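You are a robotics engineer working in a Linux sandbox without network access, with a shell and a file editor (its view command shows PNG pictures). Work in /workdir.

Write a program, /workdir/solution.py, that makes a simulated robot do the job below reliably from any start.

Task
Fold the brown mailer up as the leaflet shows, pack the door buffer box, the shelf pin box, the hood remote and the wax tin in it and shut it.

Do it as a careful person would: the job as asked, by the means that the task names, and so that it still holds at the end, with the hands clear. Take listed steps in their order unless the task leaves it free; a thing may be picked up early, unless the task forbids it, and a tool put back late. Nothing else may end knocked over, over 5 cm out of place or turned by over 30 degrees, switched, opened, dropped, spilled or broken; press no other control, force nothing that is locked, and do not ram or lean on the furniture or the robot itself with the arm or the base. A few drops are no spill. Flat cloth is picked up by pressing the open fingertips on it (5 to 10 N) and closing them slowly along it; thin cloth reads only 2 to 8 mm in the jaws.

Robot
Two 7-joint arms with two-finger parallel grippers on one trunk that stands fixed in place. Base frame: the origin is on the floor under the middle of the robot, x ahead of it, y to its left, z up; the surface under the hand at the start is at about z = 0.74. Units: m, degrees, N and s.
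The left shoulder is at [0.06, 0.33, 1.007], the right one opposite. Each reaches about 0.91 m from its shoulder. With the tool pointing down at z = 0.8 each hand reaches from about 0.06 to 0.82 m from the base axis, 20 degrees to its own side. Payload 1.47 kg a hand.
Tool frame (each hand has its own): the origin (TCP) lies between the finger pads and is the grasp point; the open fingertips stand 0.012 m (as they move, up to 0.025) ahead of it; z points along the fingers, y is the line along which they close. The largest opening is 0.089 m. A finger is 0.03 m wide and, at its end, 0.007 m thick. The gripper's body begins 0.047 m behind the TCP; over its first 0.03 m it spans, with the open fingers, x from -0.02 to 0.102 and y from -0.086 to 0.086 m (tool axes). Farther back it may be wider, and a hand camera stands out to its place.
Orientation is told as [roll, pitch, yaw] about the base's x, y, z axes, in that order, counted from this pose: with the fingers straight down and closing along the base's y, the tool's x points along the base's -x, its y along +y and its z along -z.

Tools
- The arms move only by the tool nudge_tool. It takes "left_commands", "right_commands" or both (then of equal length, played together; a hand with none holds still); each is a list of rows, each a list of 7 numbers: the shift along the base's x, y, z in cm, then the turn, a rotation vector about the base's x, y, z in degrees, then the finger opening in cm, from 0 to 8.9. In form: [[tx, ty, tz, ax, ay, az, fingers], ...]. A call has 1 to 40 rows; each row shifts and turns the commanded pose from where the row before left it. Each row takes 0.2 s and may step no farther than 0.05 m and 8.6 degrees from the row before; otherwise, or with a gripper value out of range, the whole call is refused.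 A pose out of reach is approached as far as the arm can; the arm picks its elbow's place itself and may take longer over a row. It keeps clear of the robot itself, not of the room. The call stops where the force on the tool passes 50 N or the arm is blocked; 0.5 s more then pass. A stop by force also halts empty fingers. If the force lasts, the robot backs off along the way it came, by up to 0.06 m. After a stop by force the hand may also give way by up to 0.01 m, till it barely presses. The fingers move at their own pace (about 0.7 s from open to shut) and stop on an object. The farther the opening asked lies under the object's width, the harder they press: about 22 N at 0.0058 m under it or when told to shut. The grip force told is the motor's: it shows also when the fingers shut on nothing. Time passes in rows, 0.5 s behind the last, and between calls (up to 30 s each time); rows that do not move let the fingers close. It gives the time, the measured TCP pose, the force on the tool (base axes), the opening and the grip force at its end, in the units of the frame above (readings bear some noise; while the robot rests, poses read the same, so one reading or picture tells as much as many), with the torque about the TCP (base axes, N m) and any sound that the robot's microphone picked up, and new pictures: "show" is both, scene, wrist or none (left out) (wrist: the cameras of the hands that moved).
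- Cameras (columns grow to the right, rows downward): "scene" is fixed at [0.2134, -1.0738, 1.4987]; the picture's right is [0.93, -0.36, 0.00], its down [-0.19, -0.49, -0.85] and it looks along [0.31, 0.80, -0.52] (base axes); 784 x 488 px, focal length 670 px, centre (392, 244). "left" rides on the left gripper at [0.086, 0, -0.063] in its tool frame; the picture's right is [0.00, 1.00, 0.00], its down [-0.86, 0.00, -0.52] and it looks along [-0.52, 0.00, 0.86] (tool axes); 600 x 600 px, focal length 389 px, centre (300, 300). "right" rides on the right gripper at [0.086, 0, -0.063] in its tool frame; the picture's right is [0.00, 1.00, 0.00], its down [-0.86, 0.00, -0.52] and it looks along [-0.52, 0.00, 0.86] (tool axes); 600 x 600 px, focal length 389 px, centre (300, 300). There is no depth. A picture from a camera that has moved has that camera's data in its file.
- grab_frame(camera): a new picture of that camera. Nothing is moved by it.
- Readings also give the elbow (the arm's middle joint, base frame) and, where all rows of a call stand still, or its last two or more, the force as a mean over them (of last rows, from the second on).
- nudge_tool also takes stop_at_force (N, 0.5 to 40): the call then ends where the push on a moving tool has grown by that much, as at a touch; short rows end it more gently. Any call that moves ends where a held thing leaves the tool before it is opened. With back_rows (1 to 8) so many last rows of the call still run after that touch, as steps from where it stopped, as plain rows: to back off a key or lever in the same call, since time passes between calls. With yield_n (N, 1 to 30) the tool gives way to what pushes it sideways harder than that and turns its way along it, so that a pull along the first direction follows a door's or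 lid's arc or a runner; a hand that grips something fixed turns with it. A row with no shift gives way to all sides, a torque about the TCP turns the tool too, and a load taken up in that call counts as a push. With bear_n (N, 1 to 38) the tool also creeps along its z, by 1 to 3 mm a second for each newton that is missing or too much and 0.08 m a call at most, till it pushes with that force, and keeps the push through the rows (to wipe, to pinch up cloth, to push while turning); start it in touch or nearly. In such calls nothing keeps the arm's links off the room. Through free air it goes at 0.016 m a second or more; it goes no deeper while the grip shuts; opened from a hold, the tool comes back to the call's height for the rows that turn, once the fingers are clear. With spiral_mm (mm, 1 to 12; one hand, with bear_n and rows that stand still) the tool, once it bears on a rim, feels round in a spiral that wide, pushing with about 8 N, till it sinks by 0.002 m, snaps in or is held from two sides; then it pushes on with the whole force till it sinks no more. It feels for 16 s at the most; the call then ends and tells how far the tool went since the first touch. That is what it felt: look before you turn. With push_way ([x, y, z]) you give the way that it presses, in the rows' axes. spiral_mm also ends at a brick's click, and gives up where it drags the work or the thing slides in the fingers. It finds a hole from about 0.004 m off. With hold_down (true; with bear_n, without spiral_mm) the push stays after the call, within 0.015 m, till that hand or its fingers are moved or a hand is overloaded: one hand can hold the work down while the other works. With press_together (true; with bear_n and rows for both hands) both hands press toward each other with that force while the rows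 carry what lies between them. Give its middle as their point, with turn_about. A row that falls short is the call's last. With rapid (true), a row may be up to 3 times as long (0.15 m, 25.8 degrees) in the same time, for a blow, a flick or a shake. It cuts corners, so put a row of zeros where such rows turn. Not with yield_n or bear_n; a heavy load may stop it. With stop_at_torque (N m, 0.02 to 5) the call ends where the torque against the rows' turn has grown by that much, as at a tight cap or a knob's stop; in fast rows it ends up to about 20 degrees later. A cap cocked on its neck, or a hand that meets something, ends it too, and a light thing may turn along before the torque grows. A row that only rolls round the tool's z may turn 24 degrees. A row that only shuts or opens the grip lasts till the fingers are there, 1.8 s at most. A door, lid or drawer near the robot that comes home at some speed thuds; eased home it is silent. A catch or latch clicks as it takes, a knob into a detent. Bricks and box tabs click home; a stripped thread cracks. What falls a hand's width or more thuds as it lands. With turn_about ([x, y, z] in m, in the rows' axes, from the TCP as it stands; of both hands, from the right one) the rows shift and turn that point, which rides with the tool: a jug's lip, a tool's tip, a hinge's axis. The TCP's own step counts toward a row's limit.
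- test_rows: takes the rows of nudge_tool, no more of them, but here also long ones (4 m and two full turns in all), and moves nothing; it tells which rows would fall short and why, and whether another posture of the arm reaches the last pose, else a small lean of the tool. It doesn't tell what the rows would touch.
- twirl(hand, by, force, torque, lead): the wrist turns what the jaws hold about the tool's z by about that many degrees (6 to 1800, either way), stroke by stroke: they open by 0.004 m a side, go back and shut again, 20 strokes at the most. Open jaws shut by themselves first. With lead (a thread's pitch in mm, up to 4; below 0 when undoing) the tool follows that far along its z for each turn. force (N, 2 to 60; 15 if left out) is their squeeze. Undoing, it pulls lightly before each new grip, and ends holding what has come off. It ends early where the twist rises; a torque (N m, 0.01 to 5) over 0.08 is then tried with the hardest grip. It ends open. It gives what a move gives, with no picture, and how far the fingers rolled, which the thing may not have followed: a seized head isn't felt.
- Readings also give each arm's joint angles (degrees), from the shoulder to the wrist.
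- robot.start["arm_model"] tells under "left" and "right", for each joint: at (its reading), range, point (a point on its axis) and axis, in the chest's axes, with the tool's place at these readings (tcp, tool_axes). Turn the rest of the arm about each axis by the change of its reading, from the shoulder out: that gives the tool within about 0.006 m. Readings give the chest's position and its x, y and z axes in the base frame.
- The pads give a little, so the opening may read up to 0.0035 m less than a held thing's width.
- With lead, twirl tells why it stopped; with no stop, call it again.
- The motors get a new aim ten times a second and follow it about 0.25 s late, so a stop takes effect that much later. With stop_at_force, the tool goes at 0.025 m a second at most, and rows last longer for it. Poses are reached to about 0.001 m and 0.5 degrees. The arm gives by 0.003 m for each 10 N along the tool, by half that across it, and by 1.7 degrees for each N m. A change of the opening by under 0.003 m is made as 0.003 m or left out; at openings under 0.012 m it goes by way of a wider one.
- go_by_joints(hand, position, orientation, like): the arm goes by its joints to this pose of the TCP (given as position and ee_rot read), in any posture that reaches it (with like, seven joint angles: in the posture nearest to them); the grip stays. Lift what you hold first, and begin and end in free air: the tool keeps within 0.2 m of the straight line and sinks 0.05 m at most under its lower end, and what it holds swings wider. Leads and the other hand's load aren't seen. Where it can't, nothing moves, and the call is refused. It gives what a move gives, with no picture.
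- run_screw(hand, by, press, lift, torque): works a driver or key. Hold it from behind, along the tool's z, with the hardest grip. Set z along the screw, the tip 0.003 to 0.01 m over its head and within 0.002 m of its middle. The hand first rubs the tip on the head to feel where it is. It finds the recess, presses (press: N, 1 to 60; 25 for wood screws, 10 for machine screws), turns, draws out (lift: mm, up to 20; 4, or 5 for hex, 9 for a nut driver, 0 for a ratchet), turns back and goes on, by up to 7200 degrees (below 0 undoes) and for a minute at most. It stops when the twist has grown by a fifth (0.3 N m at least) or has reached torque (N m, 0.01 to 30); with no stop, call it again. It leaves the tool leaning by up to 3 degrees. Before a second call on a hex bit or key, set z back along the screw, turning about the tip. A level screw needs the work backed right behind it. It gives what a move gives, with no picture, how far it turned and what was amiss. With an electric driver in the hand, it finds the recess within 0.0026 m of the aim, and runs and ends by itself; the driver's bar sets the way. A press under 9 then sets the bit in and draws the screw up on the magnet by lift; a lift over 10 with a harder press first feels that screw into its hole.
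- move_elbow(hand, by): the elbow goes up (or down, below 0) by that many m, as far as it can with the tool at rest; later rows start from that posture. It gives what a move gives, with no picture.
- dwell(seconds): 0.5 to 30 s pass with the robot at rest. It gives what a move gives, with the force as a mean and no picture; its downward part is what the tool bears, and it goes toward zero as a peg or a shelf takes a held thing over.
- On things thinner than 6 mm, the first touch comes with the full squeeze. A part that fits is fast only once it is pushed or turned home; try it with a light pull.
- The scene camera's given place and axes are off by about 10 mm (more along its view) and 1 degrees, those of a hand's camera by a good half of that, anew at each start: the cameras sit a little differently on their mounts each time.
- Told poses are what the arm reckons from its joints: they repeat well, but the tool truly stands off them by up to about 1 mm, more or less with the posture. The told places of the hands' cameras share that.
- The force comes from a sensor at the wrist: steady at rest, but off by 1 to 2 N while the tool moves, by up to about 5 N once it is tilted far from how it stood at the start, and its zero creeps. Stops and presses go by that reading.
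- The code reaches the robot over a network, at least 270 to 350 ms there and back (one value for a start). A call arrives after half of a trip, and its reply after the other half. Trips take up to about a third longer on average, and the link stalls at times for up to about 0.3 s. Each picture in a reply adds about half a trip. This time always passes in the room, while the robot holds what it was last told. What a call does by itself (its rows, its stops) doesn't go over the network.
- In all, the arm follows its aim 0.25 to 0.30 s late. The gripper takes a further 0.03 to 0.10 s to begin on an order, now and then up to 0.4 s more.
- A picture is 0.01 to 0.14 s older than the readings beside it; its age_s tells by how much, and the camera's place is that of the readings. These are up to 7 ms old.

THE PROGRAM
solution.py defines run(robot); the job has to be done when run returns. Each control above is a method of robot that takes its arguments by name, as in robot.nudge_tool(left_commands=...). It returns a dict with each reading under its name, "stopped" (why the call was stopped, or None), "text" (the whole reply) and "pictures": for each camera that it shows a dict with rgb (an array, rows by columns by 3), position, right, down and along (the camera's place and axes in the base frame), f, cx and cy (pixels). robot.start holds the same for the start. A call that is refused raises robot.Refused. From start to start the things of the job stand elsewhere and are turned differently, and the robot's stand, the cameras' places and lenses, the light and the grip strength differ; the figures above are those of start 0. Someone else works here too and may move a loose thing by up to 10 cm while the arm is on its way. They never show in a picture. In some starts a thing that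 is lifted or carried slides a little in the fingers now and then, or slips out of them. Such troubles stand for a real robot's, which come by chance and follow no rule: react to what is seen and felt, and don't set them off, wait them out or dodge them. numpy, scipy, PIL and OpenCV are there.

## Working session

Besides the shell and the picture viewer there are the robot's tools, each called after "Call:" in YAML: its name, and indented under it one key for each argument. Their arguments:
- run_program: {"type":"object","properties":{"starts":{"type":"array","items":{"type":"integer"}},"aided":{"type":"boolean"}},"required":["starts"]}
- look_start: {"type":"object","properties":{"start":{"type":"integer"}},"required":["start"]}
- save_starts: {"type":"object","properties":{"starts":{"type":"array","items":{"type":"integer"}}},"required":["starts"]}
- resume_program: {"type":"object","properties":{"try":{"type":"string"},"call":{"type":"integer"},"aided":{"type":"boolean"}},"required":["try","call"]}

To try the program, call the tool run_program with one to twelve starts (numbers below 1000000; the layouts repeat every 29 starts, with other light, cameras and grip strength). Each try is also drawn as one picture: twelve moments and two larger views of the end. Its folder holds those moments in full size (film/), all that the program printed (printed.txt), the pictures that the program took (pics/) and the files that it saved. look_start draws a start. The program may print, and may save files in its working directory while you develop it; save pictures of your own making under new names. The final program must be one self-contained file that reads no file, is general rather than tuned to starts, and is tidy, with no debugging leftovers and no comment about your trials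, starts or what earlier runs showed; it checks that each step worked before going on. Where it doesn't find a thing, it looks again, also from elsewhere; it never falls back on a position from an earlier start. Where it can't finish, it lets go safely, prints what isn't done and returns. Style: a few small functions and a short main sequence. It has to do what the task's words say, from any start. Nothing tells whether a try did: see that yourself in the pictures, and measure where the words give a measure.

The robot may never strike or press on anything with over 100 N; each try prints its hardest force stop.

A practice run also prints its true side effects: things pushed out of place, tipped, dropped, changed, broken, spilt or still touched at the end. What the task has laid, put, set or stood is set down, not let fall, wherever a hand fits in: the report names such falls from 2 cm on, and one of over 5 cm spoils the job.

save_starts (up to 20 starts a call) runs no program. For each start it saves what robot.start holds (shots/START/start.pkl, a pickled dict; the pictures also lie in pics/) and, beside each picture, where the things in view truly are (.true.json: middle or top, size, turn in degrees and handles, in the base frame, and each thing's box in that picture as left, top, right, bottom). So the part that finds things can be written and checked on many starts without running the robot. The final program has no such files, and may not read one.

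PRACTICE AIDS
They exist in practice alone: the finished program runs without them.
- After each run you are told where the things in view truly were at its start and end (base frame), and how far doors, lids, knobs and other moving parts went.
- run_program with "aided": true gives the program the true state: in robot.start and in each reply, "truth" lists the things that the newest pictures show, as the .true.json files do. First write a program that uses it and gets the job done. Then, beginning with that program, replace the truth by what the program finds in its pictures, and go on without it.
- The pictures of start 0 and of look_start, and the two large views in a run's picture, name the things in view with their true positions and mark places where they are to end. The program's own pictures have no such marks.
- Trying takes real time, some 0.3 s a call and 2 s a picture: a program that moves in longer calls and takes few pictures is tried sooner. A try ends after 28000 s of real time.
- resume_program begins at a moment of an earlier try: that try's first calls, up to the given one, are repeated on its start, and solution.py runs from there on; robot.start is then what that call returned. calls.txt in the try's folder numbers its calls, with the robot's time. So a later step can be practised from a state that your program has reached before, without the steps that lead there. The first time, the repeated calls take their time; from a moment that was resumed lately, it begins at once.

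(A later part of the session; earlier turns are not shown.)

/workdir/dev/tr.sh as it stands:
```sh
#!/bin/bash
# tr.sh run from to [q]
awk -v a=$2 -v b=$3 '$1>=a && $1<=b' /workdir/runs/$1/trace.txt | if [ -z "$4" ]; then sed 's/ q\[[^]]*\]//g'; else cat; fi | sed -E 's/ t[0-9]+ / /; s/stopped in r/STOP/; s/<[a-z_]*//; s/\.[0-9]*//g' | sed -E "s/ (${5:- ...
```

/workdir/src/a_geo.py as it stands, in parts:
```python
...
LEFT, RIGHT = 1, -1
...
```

Call:
run_program:
  starts: [62,95,126,260,228,162]
  aided: true

```text
start 62: the program ran to its end; ended at 1002 s after 405 calls; force stops 0; side effects: none; picture: runs/061_start62/film.png
truly, at the start (base frame, m): brown mailer middle [0.612, 0.052, 0.741], turned 57.0 degrees; door buffer box middle [0.513, -0.327, 0.748], turned -156.0 degrees; brown mailer inside top [0.609, 0.054, 0.743], turned 57.0 degrees; shelf pin box middle [0.518, 0.341, 0.749], turned -41.0 degrees; hood remote middle [0.676, -0.352, 0.748], turned 89.0 degrees; wax tin middle [0.8, 0.292, 0.749], turned 24.0 degrees; brown mailer lid middle [0.461, 0.149, 0.741], turned to -0.0 degrees (shut 90.0, open 0.0); brown mailer tuck flap middle [0.39, 0.195, 0.741], turned to -0.0 degrees (shut 90.0, open 0.0); brown mailer left lid wing middle [0.401, 0.057, 0.741], turned to 0.0 degrees (shut 90.0, open 0.0); brown mailer back wall middle [0.536, 0.101, 0.741], turned to -0.0 degrees (shut 90.0, open 0.0); brown mailer right lid wing middle [0.52, 0.242, 0.741], turned to 0.0 degrees (shut 90.0, open 0.0); brown mailer left back ear middle [0.472, -0.002, 0.741], turned to 0.0 degrees (shut 90.0, open 0.0); brown mailer left inner wall middle [0.505, -0.115, 0.741], turned to 0.0 degrees (shut 90.0, open 0.0); brown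 mailer right back ear middle [0.603, 0.202, 0.741], turned to 0.0 degrees (shut 90.0, open 0.0); brown mailer left wall top middle [0.523, -0.087, 0.741], turned to 0.0 degrees (shut 90.0, open 0.0); brown mailer left outer wall middle [0.542, -0.057, 0.741], turned to -0.0 degrees (shut 90.0, open 0.0)
truly, at the end (base frame, m): brown mailer middle [0.497, 0.045, 0.741], turned -79.0 degrees; door buffer box middle [0.513, -0.327, 0.748], turned -156.0 degrees; brown mailer inside top [0.501, 0.046, 0.743], turned -79.0 degrees; shelf pin box middle [0.582, 0.361, 0.749], turned -42.0 degrees; hood remote middle [0.676, -0.352, 0.748], turned 89.0 degrees; wax tin middle [0.71, 0.338, 0.749], turned 24.0 degrees; brown mailer left lid wing middle [0.538, 0.165, 0.863], turned to 0.0 degrees (shut 90.0, open 0.0); brown mailer right lid wing middle [0.579, -0.052, 0.863], turned to 1.3 degrees (shut 90.0, open 0.0); brown mailer right wall top middle [0.515, -0.049, 0.804], turned to 93.6 degrees (shut 90.0, open 0.0); brown mailer left inner wall middle [0.461, 0.236, 0.761], turned to 22.8 degrees (shut 90.0, open 0.0); brown mailer tuck flap middle [0.561, 0.057, 0.947], turned to 0.0 degrees (shut 90.0, open 0.0); brown mailer left back ear middle [0.513, 0.155, 0.773], turned to 67.7 degrees (shut 90.0, open 0.0); brown mailer right outer wall middle [0.515, -0.052, 0.773], turned to 89.6 degrees (shut 90.0, open 0.0); brown mailer right front ear middle [0.483, -0.055, 0.771], turned to 89.5 degrees (shut 90.0, open 0.0); brown mailer left wall top middle [0.466, 0.207, 0.745], turned to 4.5 degrees (shut 90.0, open 0.0); brown mailer right inner wall middle [0.514, -0.045, 0.773], turned to 85.8 degrees (shut 90.0, open 0.0)
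truly, parts that move: brown mailer lid turns from 90 (shut) to 0 (open) degrees: -0 at the start, -1.9 to 16.2 on the way, 1 at the end; brown mailer tuck flap turns from 90 (shut) to 0 (open) degrees: -0 at the start, -0 to -0 on the way, 0 at the end; brown mailer left lid wing turns from 90 (shut) to 0 (open) degrees: 0 at the start, 0 to 0 on the way, 0 at the end; brown mailer back wall turns from 90 (shut) to 0 (open) degrees: -0 at the start, -0 to 87.8 on the way, 87.5 at the end; brown mailer right lid wing turns from 90 (shut) to 0 (open) degrees: 0 at the start, -1.2 to 12.3 on the way, 1.3 at the end; brown mailer left back ear turns from 90 (shut) to 0 (open) degrees: 0 at the start, -2.5 to 134.2 on the way, 67.7 at the end; brown mailer left inner wall turns from 90 (shut) to 0 (open) degrees: 0 at the start, 0 to 46.6 on the way, 22.8 at the end; brown mailer right back ear turns from 90 (shut) to 0 (open) degrees: 0 at the start, -1.1 to 134.6 on the way, 89.5 at the end
FAILED

start 95: the program ran to its end; ended at 986 s after 423 calls; force stops 0; side effects: none; picture: runs/061_start95/film.png
truly, at the start (base frame, m): brown mailer middle [0.51, 0.035, 0.741], turned -99.0 degrees; door buffer box middle [0.775, -0.165, 0.748], turned 95.0 degrees; brown mailer inside top [0.514, 0.034, 0.743], turned -99.0 degrees; shelf pin box middle [0.487, 0.358, 0.749], turned -75.0 degrees; hood remote middle [0.636, -0.237, 0.748], turned 44.0 degrees; wax tin middle [0.701, 0.195, 0.749], turned -161.0 degrees; brown mailer right inner wall middle [0.479, -0.162, 0.741], turned to 0.0 degrees (shut 90.0, open 0.0); brown mailer right wall top middle [0.485, -0.128, 0.741], turned to 0.0 degrees (shut 90.0, open 0.0); brown mailer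 right outer wall middle [0.49, -0.093, 0.741], turned to -0.0 degrees (shut 90.0, open 0.0); brown mailer right front ear middle [0.403, -0.071, 0.741], turned to -0.0 degrees (shut 90.0, open 0.0); brown mailer left front ear middle [0.441, 0.169, 0.741], turned to -0.0 degrees (shut 90.0, open 0.0); brown mailer left wall top middle [0.536, 0.198, 0.741], turned to 0.0 degrees (shut 90.0, open 0.0); brown mailer left inner wall middle [0.541, 0.232, 0.741], turned to 0.0 degrees (shut 90.0, open 0.0); brown mailer left outer wall middle [0.53, 0.163, 0.741], turned to -0.0 degrees (shut 90.0, open 0.0); brown mailer right back ear middle [0.58, -0.098, 0.741], turned to 0.0 degrees (shut 90.0, open 0.0); brown mailer front wall middle [0.421, 0.049, 0.741], turned to 0.0 degrees (shut 90.0, open 0.0)
truly, at the end (base frame, m): brown mailer middle [0.502, 0.053, 0.741], turned -77.0 degrees; door buffer box middle [0.443, -0.305, 0.748], turned 94.0 degrees; brown mailer inside top [0.506, 0.054, 0.743], turned -77.0 degrees; shelf pin box middle [0.488, 0.422, 0.749], turned -75.0 degrees; hood remote middle [0.636, -0.237, 0.748], turned 44.0 degrees; wax tin middle [0.696, 0.276, 0.749], turned -161.0 degrees; brown mailer left lid wing middle [0.538, 0.174, 0.863], turned to 0.0 degrees (shut 90.0, open 0.0); brown mailer right lid wing middle [0.586, -0.041, 0.863], turned to 1.2 degrees (shut 90.0, open 0.0); brown mailer left inner wall middle [0.459, 0.242, 0.766], turned to 27.5 degrees (shut 90.0, open 0.0); brown mailer right wall top middle [0.523, -0.04, 0.804], turned to 91.3 degrees (shut 90.0, open 0.0); brown mailer tuck flap middle [0.563, 0.067, 0.947], turned to -0.0 degrees (shut 90.0, open 0.0); brown mailer left back ear middle [0.514, 0.161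, 0.773], turned to 72.1 degrees (shut 90.0, open 0.0); brown mailer left wall top middle [0.466, 0.214, 0.749], turned to -0.7 degrees (shut 90.0, open 0.0); brown mailer right front ear middle [0.49, -0.047, 0.773], turned to 89.5 degrees (shut 90.0, open 0.0); brown mailer right outer wall middle [0.524, -0.043, 0.773], turned to 89.5 degrees (shut 90.0, open 0.0); brown mailer right inner wall middle [0.523, -0.036, 0.773], turned to 88.1 degrees (shut 90.0, open 0.0)
truly, parts that move: brown mailer right inner wall turns from 90 (shut) to 0 (open) degrees: 0 at the start, 0 to 109.9 on the way, 88.1 at the end; brown mailer right wall top turns from 90 (shut) to 0 (open) degrees: 0 at the start, -0.8 to 92.3 on the way, 91.3 at the end; brown mailer right outer wall turns from 90 (shut) to 0 (open) degrees: -0 at the start, -0 to 92.4 on the way, 89.5 at the end; brown mailer right front ear turns from 90 (shut) to 0 (open) degrees: -0 at the start, -1.3 to 138 on the way, 89.5 at the end; brown mailer left front ear turns from 90 (shut) to 0 (open) degrees: -0 at the start, -1.3 to 138.5 on the way, 63 at the end; brown mailer left wall top turns from 90 (shut) to 0 (open) degrees: 0 at the start, -1.5 to 14.9 on the way, -0.7 at the end; brown mailer left inner wall turns from 90 (shut) to 0 (open) degrees: 0 at the start, 0 to 47.6 on the way, 27.5 at the end; brown mailer left outer wall turns from 90 (shut) to 0 (open) degrees: -0 at the start, -0 to 6.3 on the way, 6.3 at the end
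FAILED

start 126: the program ran to its end; ended at 1046 s after 408 calls; force stops 1, the hardest at 50 N; side effects: none; picture: runs/061_start126/film.png
truly, at the start (base frame, m): brown mailer middle [0.609, -0.167, 0.741], turned -96.0 degrees; door buffer box middle [0.773, -0.427, 0.748], turned 162.0 degrees; brown mailer inside top [0.613, -0.167, 0.743], turned -96.0 degrees; shelf pin box middle [0.7, 0.092, 0.749], turned 55.0 degrees; hood remote middle [0.563, -0.466, 0.748], turned 114.0 degrees; wax tin middle [0.597, 0.163, 0.749], turned -174.0 degrees; brown mailer left front ear middle [0.533, -0.037, 0.741], turned to -0.0 degrees (shut 90.0, open 0.0); brown mailer left inner wall middle [0.629, 0.032, 0.741], turned to 0.0 degrees (shut 90.0, open 0.0); brown mailer left wall top middle [0.626, -0.003, 0.741], turned to 0.0 degrees (shut 90.0, open 0.0); brown mailer right front ear middle [0.508, -0.278, 0.741], turned to -0.0 degrees (shut 90.0, open 0.0); brown mailer left outer wall middle [0.622, -0.037, 0.741], turned to -0.0 degrees (shut 90.0, open 0.0); brown mailer right inner wall middle [0.589, -0.365, 0.741], turned to 0.0 degrees (shut 90.0, open 0.0); brown mailer right wall top middle [0.592, -0.331, 0.741], turned to 0.0 degrees (shut 90.0, open 0.0); brown mailer right outer wall middle [0.596, -0.296, 0.741], turned to -0.0 degrees (shut 90.0, open 0.0); brown mailer left back ear middle [0.71, -0.055, 0.741], turned to 0.0 degrees (shut 90.0, open 0.0); brown mailer front wall middle [0.519, -0.157, 0.741], turned to 0.0 degrees (shut 90.0, open 0.0)
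truly, at the end (base frame, m): brown mailer middle [0.56, -0.104, 0.741], turned -100.0 degrees; door buffer box middle [0.55, -0.157, 0.751], turned -9.0 degrees; shelf pin box middle [0.551, -0.095, 0.752], turned 80.0 degrees; hood remote middle [0.569, -0.042, 0.751], turned -100.0 degrees; wax tin middle [0.541, -0.096, 0.77], turned -94.0 degrees; brown mailer right lid wing middle [0.599, -0.223, 0.863], turned to -1.1 degrees (shut 90.0, open 0.0); brown mailer right wall top middle [0.544, -0.198, 0.804], turned to 93.1 degrees (shut 90.0, open 0.0); brown mailer tuck flap middle [0.615, -0.114, 0.947], turned to -1.1 degrees (shut 90.0, open 0.0); brown mailer right outer wall middle [0.543, -0.201, 0.773], turned to 89.6 degrees (shut 90.0, open 0.0); brown mailer right inner wall middle [0.545, -0.194, 0.773], turned to 86.2 degrees (shut 90.0, open 0.0); brown mailer lid middle [0.617, -0.114, 0.862], turned to 2.7 degrees (shut 90.0, open 0.0); brown mailer front wall middle [0.503, -0.094, 0.773], turned to 90.7 degrees (shut 90.0, open 0.0); brown mailer back wall middle [0.619, -0.115, 0.773], turned to 89.4 degrees (shut 90.0, open 0.0); brown mailer left wall top middle [0.577, -0.011, 0.804], turned to 92.6 degrees (shut 90.0, open 0.0)
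truly, parts that move: brown mailer left front ear turns from 90 (shut) to 0 (open) degrees: -0 at the start, -1.3 to 138.1 on the way, 89.5 at the end; brown mailer left inner wall turns from 90 (shut) to 0 (open) degrees: 0 at the start, 0 to 108.5 on the way, 86.8 at the end; brown mailer left wall top turns from 90 (shut) to 0 (open) degrees: 0 at the start, -0.7 to 98.9 on the way, 92.6 at the end; brown mailer right front ear turns from 90 (shut) to 0 (open) degrees: -0 at the start, -1.3 to 137.3 on the way, 89.5 at the end; brown mailer left outer wall turns from 90 (shut) to 0 (open) degrees: -0 at the start, -0 to 90.4 on the way, 89.6 at the end; brown mailer right inner wall turns from 90 (shut) to 0 (open) degrees: 0 at the start, 0 to 109.7 on the way, 86.2 at the end; brown mailer right wall top turns from 90 (shut) to 0 (open) degrees: 0 at the start, -0.6 to 94.1 on the way, 93.1 at the end; brown mailer right outer wall turns from 90 (shut) to 0 (open) degrees: -0 at the start, -0 to 90.5 on the way, 89.6 at the end
FAILED

start 260: the program ran to its end; ended at 992 s after 422 calls; force stops 0; side effects: none; picture: runs/061_start260/film.png
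truly, at the start (base frame, m): brown mailer middle [0.518, -0.038, 0.741], turned -103.0 degrees; door buffer box middle [0.471, -0.33, 0.748], turned 119.0 degrees; brown mailer inside top [0.522, -0.038, 0.743], turned -103.0 degrees; shelf pin box middle [0.569, 0.278, 0.749], turned -135.0 degrees; hood remote middle [0.811, -0.327, 0.748], turned 10.0 degrees; wax tin middle [0.449, 0.2, 0.749], turned 142.0 degrees; brown mailer left front ear middle [0.459, 0.101, 0.741], turned to -0.0 degrees (shut 90.0, open 0.0); brown mailer left outer wall middle [0.548, 0.089, 0.741], turned to -0.0 degrees (shut 90.0, open 0.0); brown mailer left wall top middle [0.556, 0.123, 0.741], turned to 0.0 degrees (shut 90.0, open 0.0); brown mailer front wall middle [0.431, -0.017, 0.741], turned to 0.0 degrees (shut 90.0, open 0.0); brown mailer left inner wall middle [0.563, 0.156, 0.741], turned to 0.0 degrees (shut 90.0, open 0.0); brown mailer left back ear middle [0.633, 0.06, 0.741], turned to 0.0 degrees (shut 90.0, open 0.0); brown mailer back wall middle [0.607, -0.058, 0.741], turned to -0.0 degrees (shut 90.0, open 0.0); brown mailer right front ear middle [0.404, -0.136, 0.741], turned to -0.0 degrees (shut 90.0, open 0.0); brown mailer right inner wall middle [0.474, -0.232, 0.741], turned to 0.0 degrees (shut 90.0, open 0.0); brown mailer right wall top middle [0.481, -0.198, 0.741], turned to 0.0 degrees (shut 90.0, open 0.0)
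truly, at the end (base frame, m): brown mailer middle [0.527, -0.032, 0.741], turned -86.0 degrees; door buffer box middle [0.641, -0.387, 0.748], turned 118.0 degrees; brown mailer inside top [0.531, -0.031, 0.743], turned -86.0 degrees; shelf pin box middle [0.594, 0.278, 0.749], turned -136.0 degrees; hood remote middle [0.708, -0.328, 0.748], turned 10.0 degrees; wax tin middle [0.45, 0.337, 0.749], turned 142.0 degrees; brown mailer left lid wing middle [0.574, 0.083, 0.863], turned to 0.0 degrees (shut 90.0, open 0.0); brown mailer right lid wing middle [0.591, -0.137, 0.863], turned to -0.9 degrees (shut 90.0, open 0.0); brown mailer left inner wall middle [0.512, 0.165, 0.759], turned to 17.6 degrees (shut 90.0, open 0.0); brown mailer right wall top middle [0.534, -0.127, 0.804], turned to 92.4 degrees (shut 90.0, open 0.0); brown mailer left wall top middle [0.514, 0.133, 0.747], turned to -1.4 degrees (shut 90.0, open 0.0); brown mailer tuck flap middle [0.578, -0.028, 0.947], turned to 1.0 degrees (shut 90.0, open 0.0); brown mailer right outer wall middle [0.535, -0.13, 0.773], turned to 89.6 degrees (shut 90.0, open 0.0); brown mailer right front ear middle [0.501, -0.129, 0.772], turned to 89.5 degrees (shut 90.0, open 0.0); brown mailer right inner wall middle [0.534, -0.123, 0.773], turned to 86.9 degrees (shut 90.0, open 0.0); brown mailer left back ear middle [0.553, 0.074, 0.771], turned to 71.4 degrees (shut 90.0, open 0.0)
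truly, parts that move: brown mailer left front ear turns from 90 (shut) to 0 (open) degrees: -0 at the start, -1.4 to 137 on the way, 76.6 at the end; brown mailer left outer wall turns from 90 (shut) to 0 (open) degrees: -0 at the start, -0.3 to 5.8 on the way, 5 at the end; brown mailer left wall top turns from 90 (shut) to 0 (open) degrees: 0 at the start, -2.3 to 14.7 on the way, -1.4 at the end; brown mailer front wall turns from 90 (shut) to 0 (open) degrees: 0 at the start, 0 to 134.9 on the way, 88.7 at the end; brown mailer left inner wall turns from 90 (shut) to 0 (open) degrees: 0 at the start, 0 to 47.8 on the way, 17.6 at the end; brown mailer left back ear turns from 90 (shut) to 0 (open) degrees: 0 at the start, -2.4 to 132.3 on the way, 71.4 at the end; brown mailer back wall turns from 90 (shut) to 0 (open) degrees: -0 at the start, -0 to 91 on the way, 91 at the end; brown mailer right front ear turns from 90 (shut) to 0 (open) degrees: -0 at the start, -1.4 to 138.8 on the way, 89.5 at the end
FAILED

start 228: the program ran to its end; ended at 1012 s after 431 calls; force stops 0; side effects: none; picture: runs/061_start228/film.png
truly, at the start (base frame, m): brown mailer middle [0.648, 0.06, 0.741], turned 92.0 degrees; door buffer box middle [0.532, -0.242, 0.748], turned -153.0 degrees; brown mailer inside top [0.644, 0.06, 0.743], turned 92.0 degrees; shelf pin box middle [0.495, 0.293, 0.749], turned 57.0 degrees; hood remote middle [0.737, -0.273, 0.748], turned -176.0 degrees; wax tin middle [0.809, 0.214, 0.749], turned 173.0 degrees; brown mailer right lid wing middle [0.465, 0.165, 0.741], turned to 0.0 degrees (shut 90.0, open 0.0); brown mailer right back ear middle [0.555, 0.178, 0.741], turned to 0.0 degrees (shut 90.0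, open 0.0); brown mailer lid middle [0.468, 0.054, 0.741], turned to -0.0 degrees (shut 90.0, open 0.0); brown mailer tuck flap middle [0.383, 0.052, 0.741], turned to -0.0 degrees (shut 90.0, open 0.0); brown mailer right wall top middle [0.643, 0.224, 0.741], turned to 0.0 degrees (shut 90.0, open 0.0); brown mailer back wall middle [0.557, 0.057, 0.741], turned to -0.0 degrees (shut 90.0, open 0.0); brown mailer right outer wall middle [0.644, 0.19, 0.741], turned to -0.0 degrees (shut 90.0, open 0.0); brown mailer right inner wall middle [0.642, 0.259, 0.741], turned to 0.0 degrees (shut 90.0, open 0.0); brown mailer left lid wing middle [0.471, -0.056, 0.741], turned to 0.0 degrees (shut 90.0, open 0.0); brown mailer left back ear middle [0.562, -0.064, 0.741], turned to 0.0 degrees (shut 90.0, open 0.0)
truly, at the end (base frame, m): brown mailer middle [0.496, 0.06, 0.741], turned -77.0 degrees; door buffer box middle [0.626, -0.283, 0.748], turned -152.0 degrees; brown mailer inside top [0.5, 0.061, 0.743], turned -77.0 degrees; shelf pin box middle [0.584, 0.375, 0.749], turned 58.0 degrees; hood remote middle [0.737, -0.273, 0.748], turned -176.0 degrees; wax tin middle [0.71, 0.349, 0.749], turned 173.0 degrees; brown mailer left lid wing middle [0.533, 0.181, 0.863], turned to 0.0 degrees (shut 90.0, open 0.0); brown mailer right lid wing middle [0.581, -0.034, 0.863], turned to 1.3 degrees (shut 90.0, open 0.0); brown mailer right wall top middle [0.517, -0.033, 0.804], turned to 93.9 degrees (shut 90.0, open 0.0); brown mailer left inner wall middle [0.454, 0.251, 0.763], turned to 23.8 degrees (shut 90.0, open 0.0); brown mailer tuck flap middle [0.558, 0.074, 0.947], turned to 0.0 degrees (shut 90.0, open 0.0); brown mailer right outer wall middle [0.518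, -0.036, 0.773], turned to 89.6 degrees (shut 90.0, open 0.0); brown mailer right front ear middle [0.486, -0.04, 0.771], turned to 89.5 degrees (shut 90.0, open 0.0); brown mailer left back ear middle [0.508, 0.169, 0.773], turned to 71.5 degrees (shut 90.0, open 0.0); brown mailer left wall top middle [0.46, 0.221, 0.748], turned to -1.6 degrees (shut 90.0, open 0.0); brown mailer right inner wall middle [0.516, -0.029, 0.773], turned to 85.4 degrees (shut 90.0, open 0.0)
truly, parts that move: brown mailer right lid wing turns from 90 (shut) to 0 (open) degrees: 0 at the start, -1.3 to 12 on the way, 1.3 at the end; brown mailer right back ear turns from 90 (shut) to 0 (open) degrees: 0 at the start, -1 to 132.6 on the way, 89.5 at the end; brown mailer lid turns from 90 (shut) to 0 (open) degrees: -0 at the start, -1.9 to 16.9 on the way, 1.7 at the end; brown mailer tuck flap turns from 90 (shut) to 0 (open) degrees: -0 at the start, -0 to -0 on the way, 0 at the end; brown mailer right wall top turns from 90 (shut) to 0 (open) degrees: 0 at the start, -0.7 to 94.8 on the way, 93.9 at the end; brown mailer back wall turns from 90 (shut) to 0 (open) degrees: -0 at the start, -0 to 88.2 on the way, 87.1 at the end; brown mailer right outer wall turns from 90 (shut) to 0 (open) degrees: -0 at the start, -0 to 90.5 on the way, 89.6 at the end; brown mailer right inner wall turns from 90 (shut) to 0 (open) degrees: 0 at the start, 0 to 109.8 on the way, 85.4 at the end
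FAILED

start 162: the program ran to its end; ended at 853 s after 373 calls; force stops 0; side effects: none; picture: runs/061_start162/film.png
truly, at the start (base frame, m): brown mailer middle [0.547, -0.216, 0.741], turned -76.0 degrees; door buffer box middle [0.802, -0.386, 0.748], turned 34.0 degrees; brown mailer inside top [0.551, -0.215, 0.743], turned -76.0 degrees; shelf pin box middle [0.544, 0.235, 0.749], turned 167.0 degrees; hood remote middle [0.62, -0.505, 0.748], turned 174.0 degrees; wax tin middle [0.713, 0.023, 0.749], turned 47.0 degrees; brown mailer right front ear middle [0.49, -0.355, 0.741], turned to -0.0 degrees (shut 90.0, open 0.0); brown mailer right outer wall middle [0.578, -0.342, 0.741], turned to -0.0 degrees (shut 90.0, open 0.0); brown mailer front wall middle [0.46, -0.237, 0.741], turned to 0.0 degrees (shut 90.0, open 0.0); brown mailer left inner wall middle [0.499, -0.023, 0.741], turned to 0.0 degrees (shut 90.0, open 0.0); brown mailer right wall top middle [0.587, -0.376, 0.741], turned to 0.0 degrees (shut 90.0, open 0.0); brown mailer right inner wall middle [0.595, -0.409, 0.741], turned to 0.0 degrees (shut 90.0, open 0.0); brown mailer left wall top middle [0.508, -0.056, 0.741], turned to 0.0 degrees (shut 90.0, open 0.0); brown mailer left outer wall middle [0.516, -0.09, 0.741], turned to -0.0 degrees (shut 90.0, open 0.0); brown mailer right back ear middle [0.663, -0.312, 0.741], turned to 0.0 degrees (shut 90.0, open 0.0); brown mailer left front ear middle [0.432, -0.12, 0.741], turned to -0.0 degrees (shut 90.0, open 0.0)
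truly, at the end (base frame, m): brown mailer middle [0.499, -0.023, 0.741], turned -76.0 degrees; brown mailer inside top [0.503, -0.022, 0.743], turned -76.0 degrees; shelf pin box middle [0.582, 0.233, 0.749], turned 166.0 degrees; wax tin middle [0.679, 0.195, 0.749], turned 46.0 degrees; brown mailer left lid wing middle [0.531, 0.099, 0.863], turned to 0.0 degrees (shut 90.0, open 0.0); brown mailer right lid wing middle [0.583, -0.116, 0.863], turned to 1.3 degrees (shut 90.0, open 0.0); brown mailer tuck flap middle [0.555, -0.009, 0.947], turned to -0.0 degrees (shut 90.0, open 0.0); brown mailer right wall top middle [0.522, -0.115, 0.804], turned to 93.8 degrees (shut 90.0, open 0.0); brown mailer left back ear middle [0.509, 0.085, 0.773], turned to 74.7 degrees (shut 90.0, open 0.0); brown mailer left inner wall middle [0.452, 0.171, 0.742], turned to 0.2 degrees (shut 90.0, open 0.0); brown mailer left wall top middle [0.46, 0.138, 0.742], turned to -0.2 degrees (shut 90.0, open 0.0); brown mailer lid middle [0.557, -0.008, 0.862], turned to 3.8 degrees (shut 90.0, open 0.0); brown mailer right front ear middle [0.489, -0.123, 0.773], turned to 89.5 degrees (shut 90.0, open 0.0); brown mailer right outer wall middle [0.523, -0.118, 0.773], turned to 89.6 degrees (shut 90.0, open 0.0); brown mailer left front ear middle [0.441, 0.068, 0.773], turned to 75.3 degrees (shut 90.0, open 0.0); brown mailer right inner wall middle [0.521, -0.111, 0.773], turned to 85.6 degrees (shut 90.0, open 0.0)
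truly, parts that move: brown mailer right front ear turns from 90 (shut) to 0 (open) degrees: -0 at the start, -0.7 to 133.5 on the way, 89.5 at the end; brown mailer right outer wall turns from 90 (shut) to 0 (open) degrees: -0 at the start, -0 to 90.6 on the way, 89.6 at the end; brown mailer front wall turns from 90 (shut) to 0 (open) degrees: 0 at the start, 0 to 134.5 on the way, 87 at the end; brown mailer left inner wall turns from 90 (shut) to 0 (open) degrees: 0 at the start, 0 to 0.2 on the way, 0.2 at the end; brown mailer right wall top turns from 90 (shut) to 0 (open) degrees: 0 at the start, -0.8 to 95 on the way, 93.8 at the end; brown mailer right inner wall turns from 90 (shut) to 0 (open) degrees: 0 at the start, 0 to 109.5 on the way, 85.6 at the end; brown mailer left wall top turns from 90 (shut) to 0 (open) degrees: 0 at the start, -0.2 to 0 on the way, -0.2 at the end; brown mailer left outer wall turns from 90 (shut) to 0 (open) degrees: -0 at the start, -0 to 0.1 on the way, 0 at the end
FAILED
```

```bash
cd /workdir
sed -n '/fold_side -1/,$p' runs/061_start95/log.txt | sed -E "s/ ([fb]e[LR]|f|b|l)=[-0-9]+\/[-0-9]+//g; s/\/-99//g; s/  +/ /g" | cut -c1-150 | head -24; n=$(grep -m1 "fold_side 1" runs/061_start95/log.txt | cut -d' ' -f2); dev/tr.sh 061_start95 $n $((n+26)) "" 'f|b|l|[a-z]+R|[fb]eL' | sed -E 's/\|r [^|T]*//'
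```

```text
== 178 fold_side -1 t=412
 >224 heard: click, click
 roll_in True
#230 F(486.2,35.3,-1.0) 0.97 err[0.2 0.3 0. ] oR=88/90 toR=91/92 iR=90
== 230 fold_side 1 t=539
 roll_in False
#280 F(488.8,32.4,0.5) 0.95 err[-0.2 -0.6 0.5] iL=32/22 oR=88/90 toR=93/92 iR=90/88
== 280 fold_side 1 t=653
 roll_in False
#311 F(497.1,37.3,5.7) 0.97 err[ 0.1 -0.7 -0.3] iL=31/23 oR=88/90 toR=96/91 iR=91
#318 aside door buffer box F(577.1,-305.3,94.0) [ 443. -304.]
#334 aside wax tin F(698.7,230.5,0.0) [698. 251.]
== 343 fold_side 1 t=790
 roll_in False
#375 F(499.9,47.7,9.6) 0.94 err[-0.1 -0.3 -0.4] iL=35/24 oR=88/90 toR=97/91 iR=90
#382 aside wax tin F(694.4,251.1,0.0) [695. 275.]
== 391 fold_side 1 t=902
 roll_in False
#423 F(502.1,52.9,12.8) 0.89 err[ 0.1 -0.1 -0.2] iL=38/28 oR=89/90 toR=98/91 iR=89/88
FAILED Failed('rolling the left wall in did not work') ['guarded:1550', 'f:1649', 'do_job:1645']
231 travel |L [-15 254 107] F[-0 -0 0] w30 |R [-16 -255 104] F[0 0 -0] w30 T[-0 -0] 0
232 come_down |R [-0 -36 20] F[0 0 -0] w30 T[3 -0] 2
233 touch |R [-0 -35 11] F[0 0 -0] w30 T[3 -0] 2
234 touch STOP |R [0 -35 9] F[0 0 0] w30 T[3 -0] 2
235 bear |R [0 -36 9] F[5 7 24] w30 T[3 -0] 2
236 come_down |L [-0 204 29] F[-0 0 0] w60 T[3 -0] 1
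237 touch |L [-0 204 11] F[-0 0 0] w60 T[3 -0] 1
238 touch STOP |L [-0 205 3] F[0 -0 0] w60 T[3 -0] 1
239 pry |L [-0 204 3] F[-0 -0 4] w60 T[3 -0] 1
240 pry |L [0 198 3] F[-1 3 5] w60 T[3 -1] 1
241 pry |L [1 197 3] F[-1 8 4] w61 T[3 -1] 1
242 pry |L [1 196 3] F[-0 9 4] w62 T[3 -2] 1
243 pry |L [1 195 8] F[-0 8 0] w61 T[2 -3] 1
244 pry |L [1 193 15] F[-0 9 1] w62 T[2 -3] 1 iL=6 toL=6
245 pry |L [1 192 23] F[0 7 1] w61 T[2 -3] 1 iL=9 toL=9
246 pry |L [1 189 29] F[-0 9 2] w62 T[2 -3] 1 iL=12 toL=12
247 pry |L [1 186 35] F[0 8 3] w61 T[2 -3] 1 iL=16 toL=14
248 pry |L [1 182 42] F[-0 7 3] w61 T[2 -3] 1 iL=23 toL=15
249 pry |L [1 177 47] F[-0 8 4] w61 T[2 -3] 1 iL=30 toL=15
250 pry |L [1 172 52] F[-0 6 4] w61 T[2 -3] 1 iL=38 toL=13
251 pry |L [1 165 57] F[-0 5 6] w61 T[2 -3] 1 iL=48 toL=12
252 pry |L [0 173 64] F[-0 -0 0] w60 T[2 -3] 1 iL=20
253 fold_side |L [-6 242 6] F[-0 -0 0] w0 T[2 -3] 1 iL=20
254 fold_side |L [-7 71 102] F[-0 -0 0] w0 T[1 -3] 2
255 fold_side |L [-7 195 79] F[-0 -0 0] w0 T[1 -3] 2 iL=22
256 let_up |R [-0 -35 10] F[0 -0 0] w30 T[1 -3] 2 iL=22
```

```bash
cd /workdir; wc -l src/*.py
```

```text
  225 src/a_geo.py
  317 src/b_see.py
  144 src/c_bot.py
  123 src/d_scene.py
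  227 src/e_things.py
  247 src/f_fold.py
  245 src/g_pack.py
 1528 total
```

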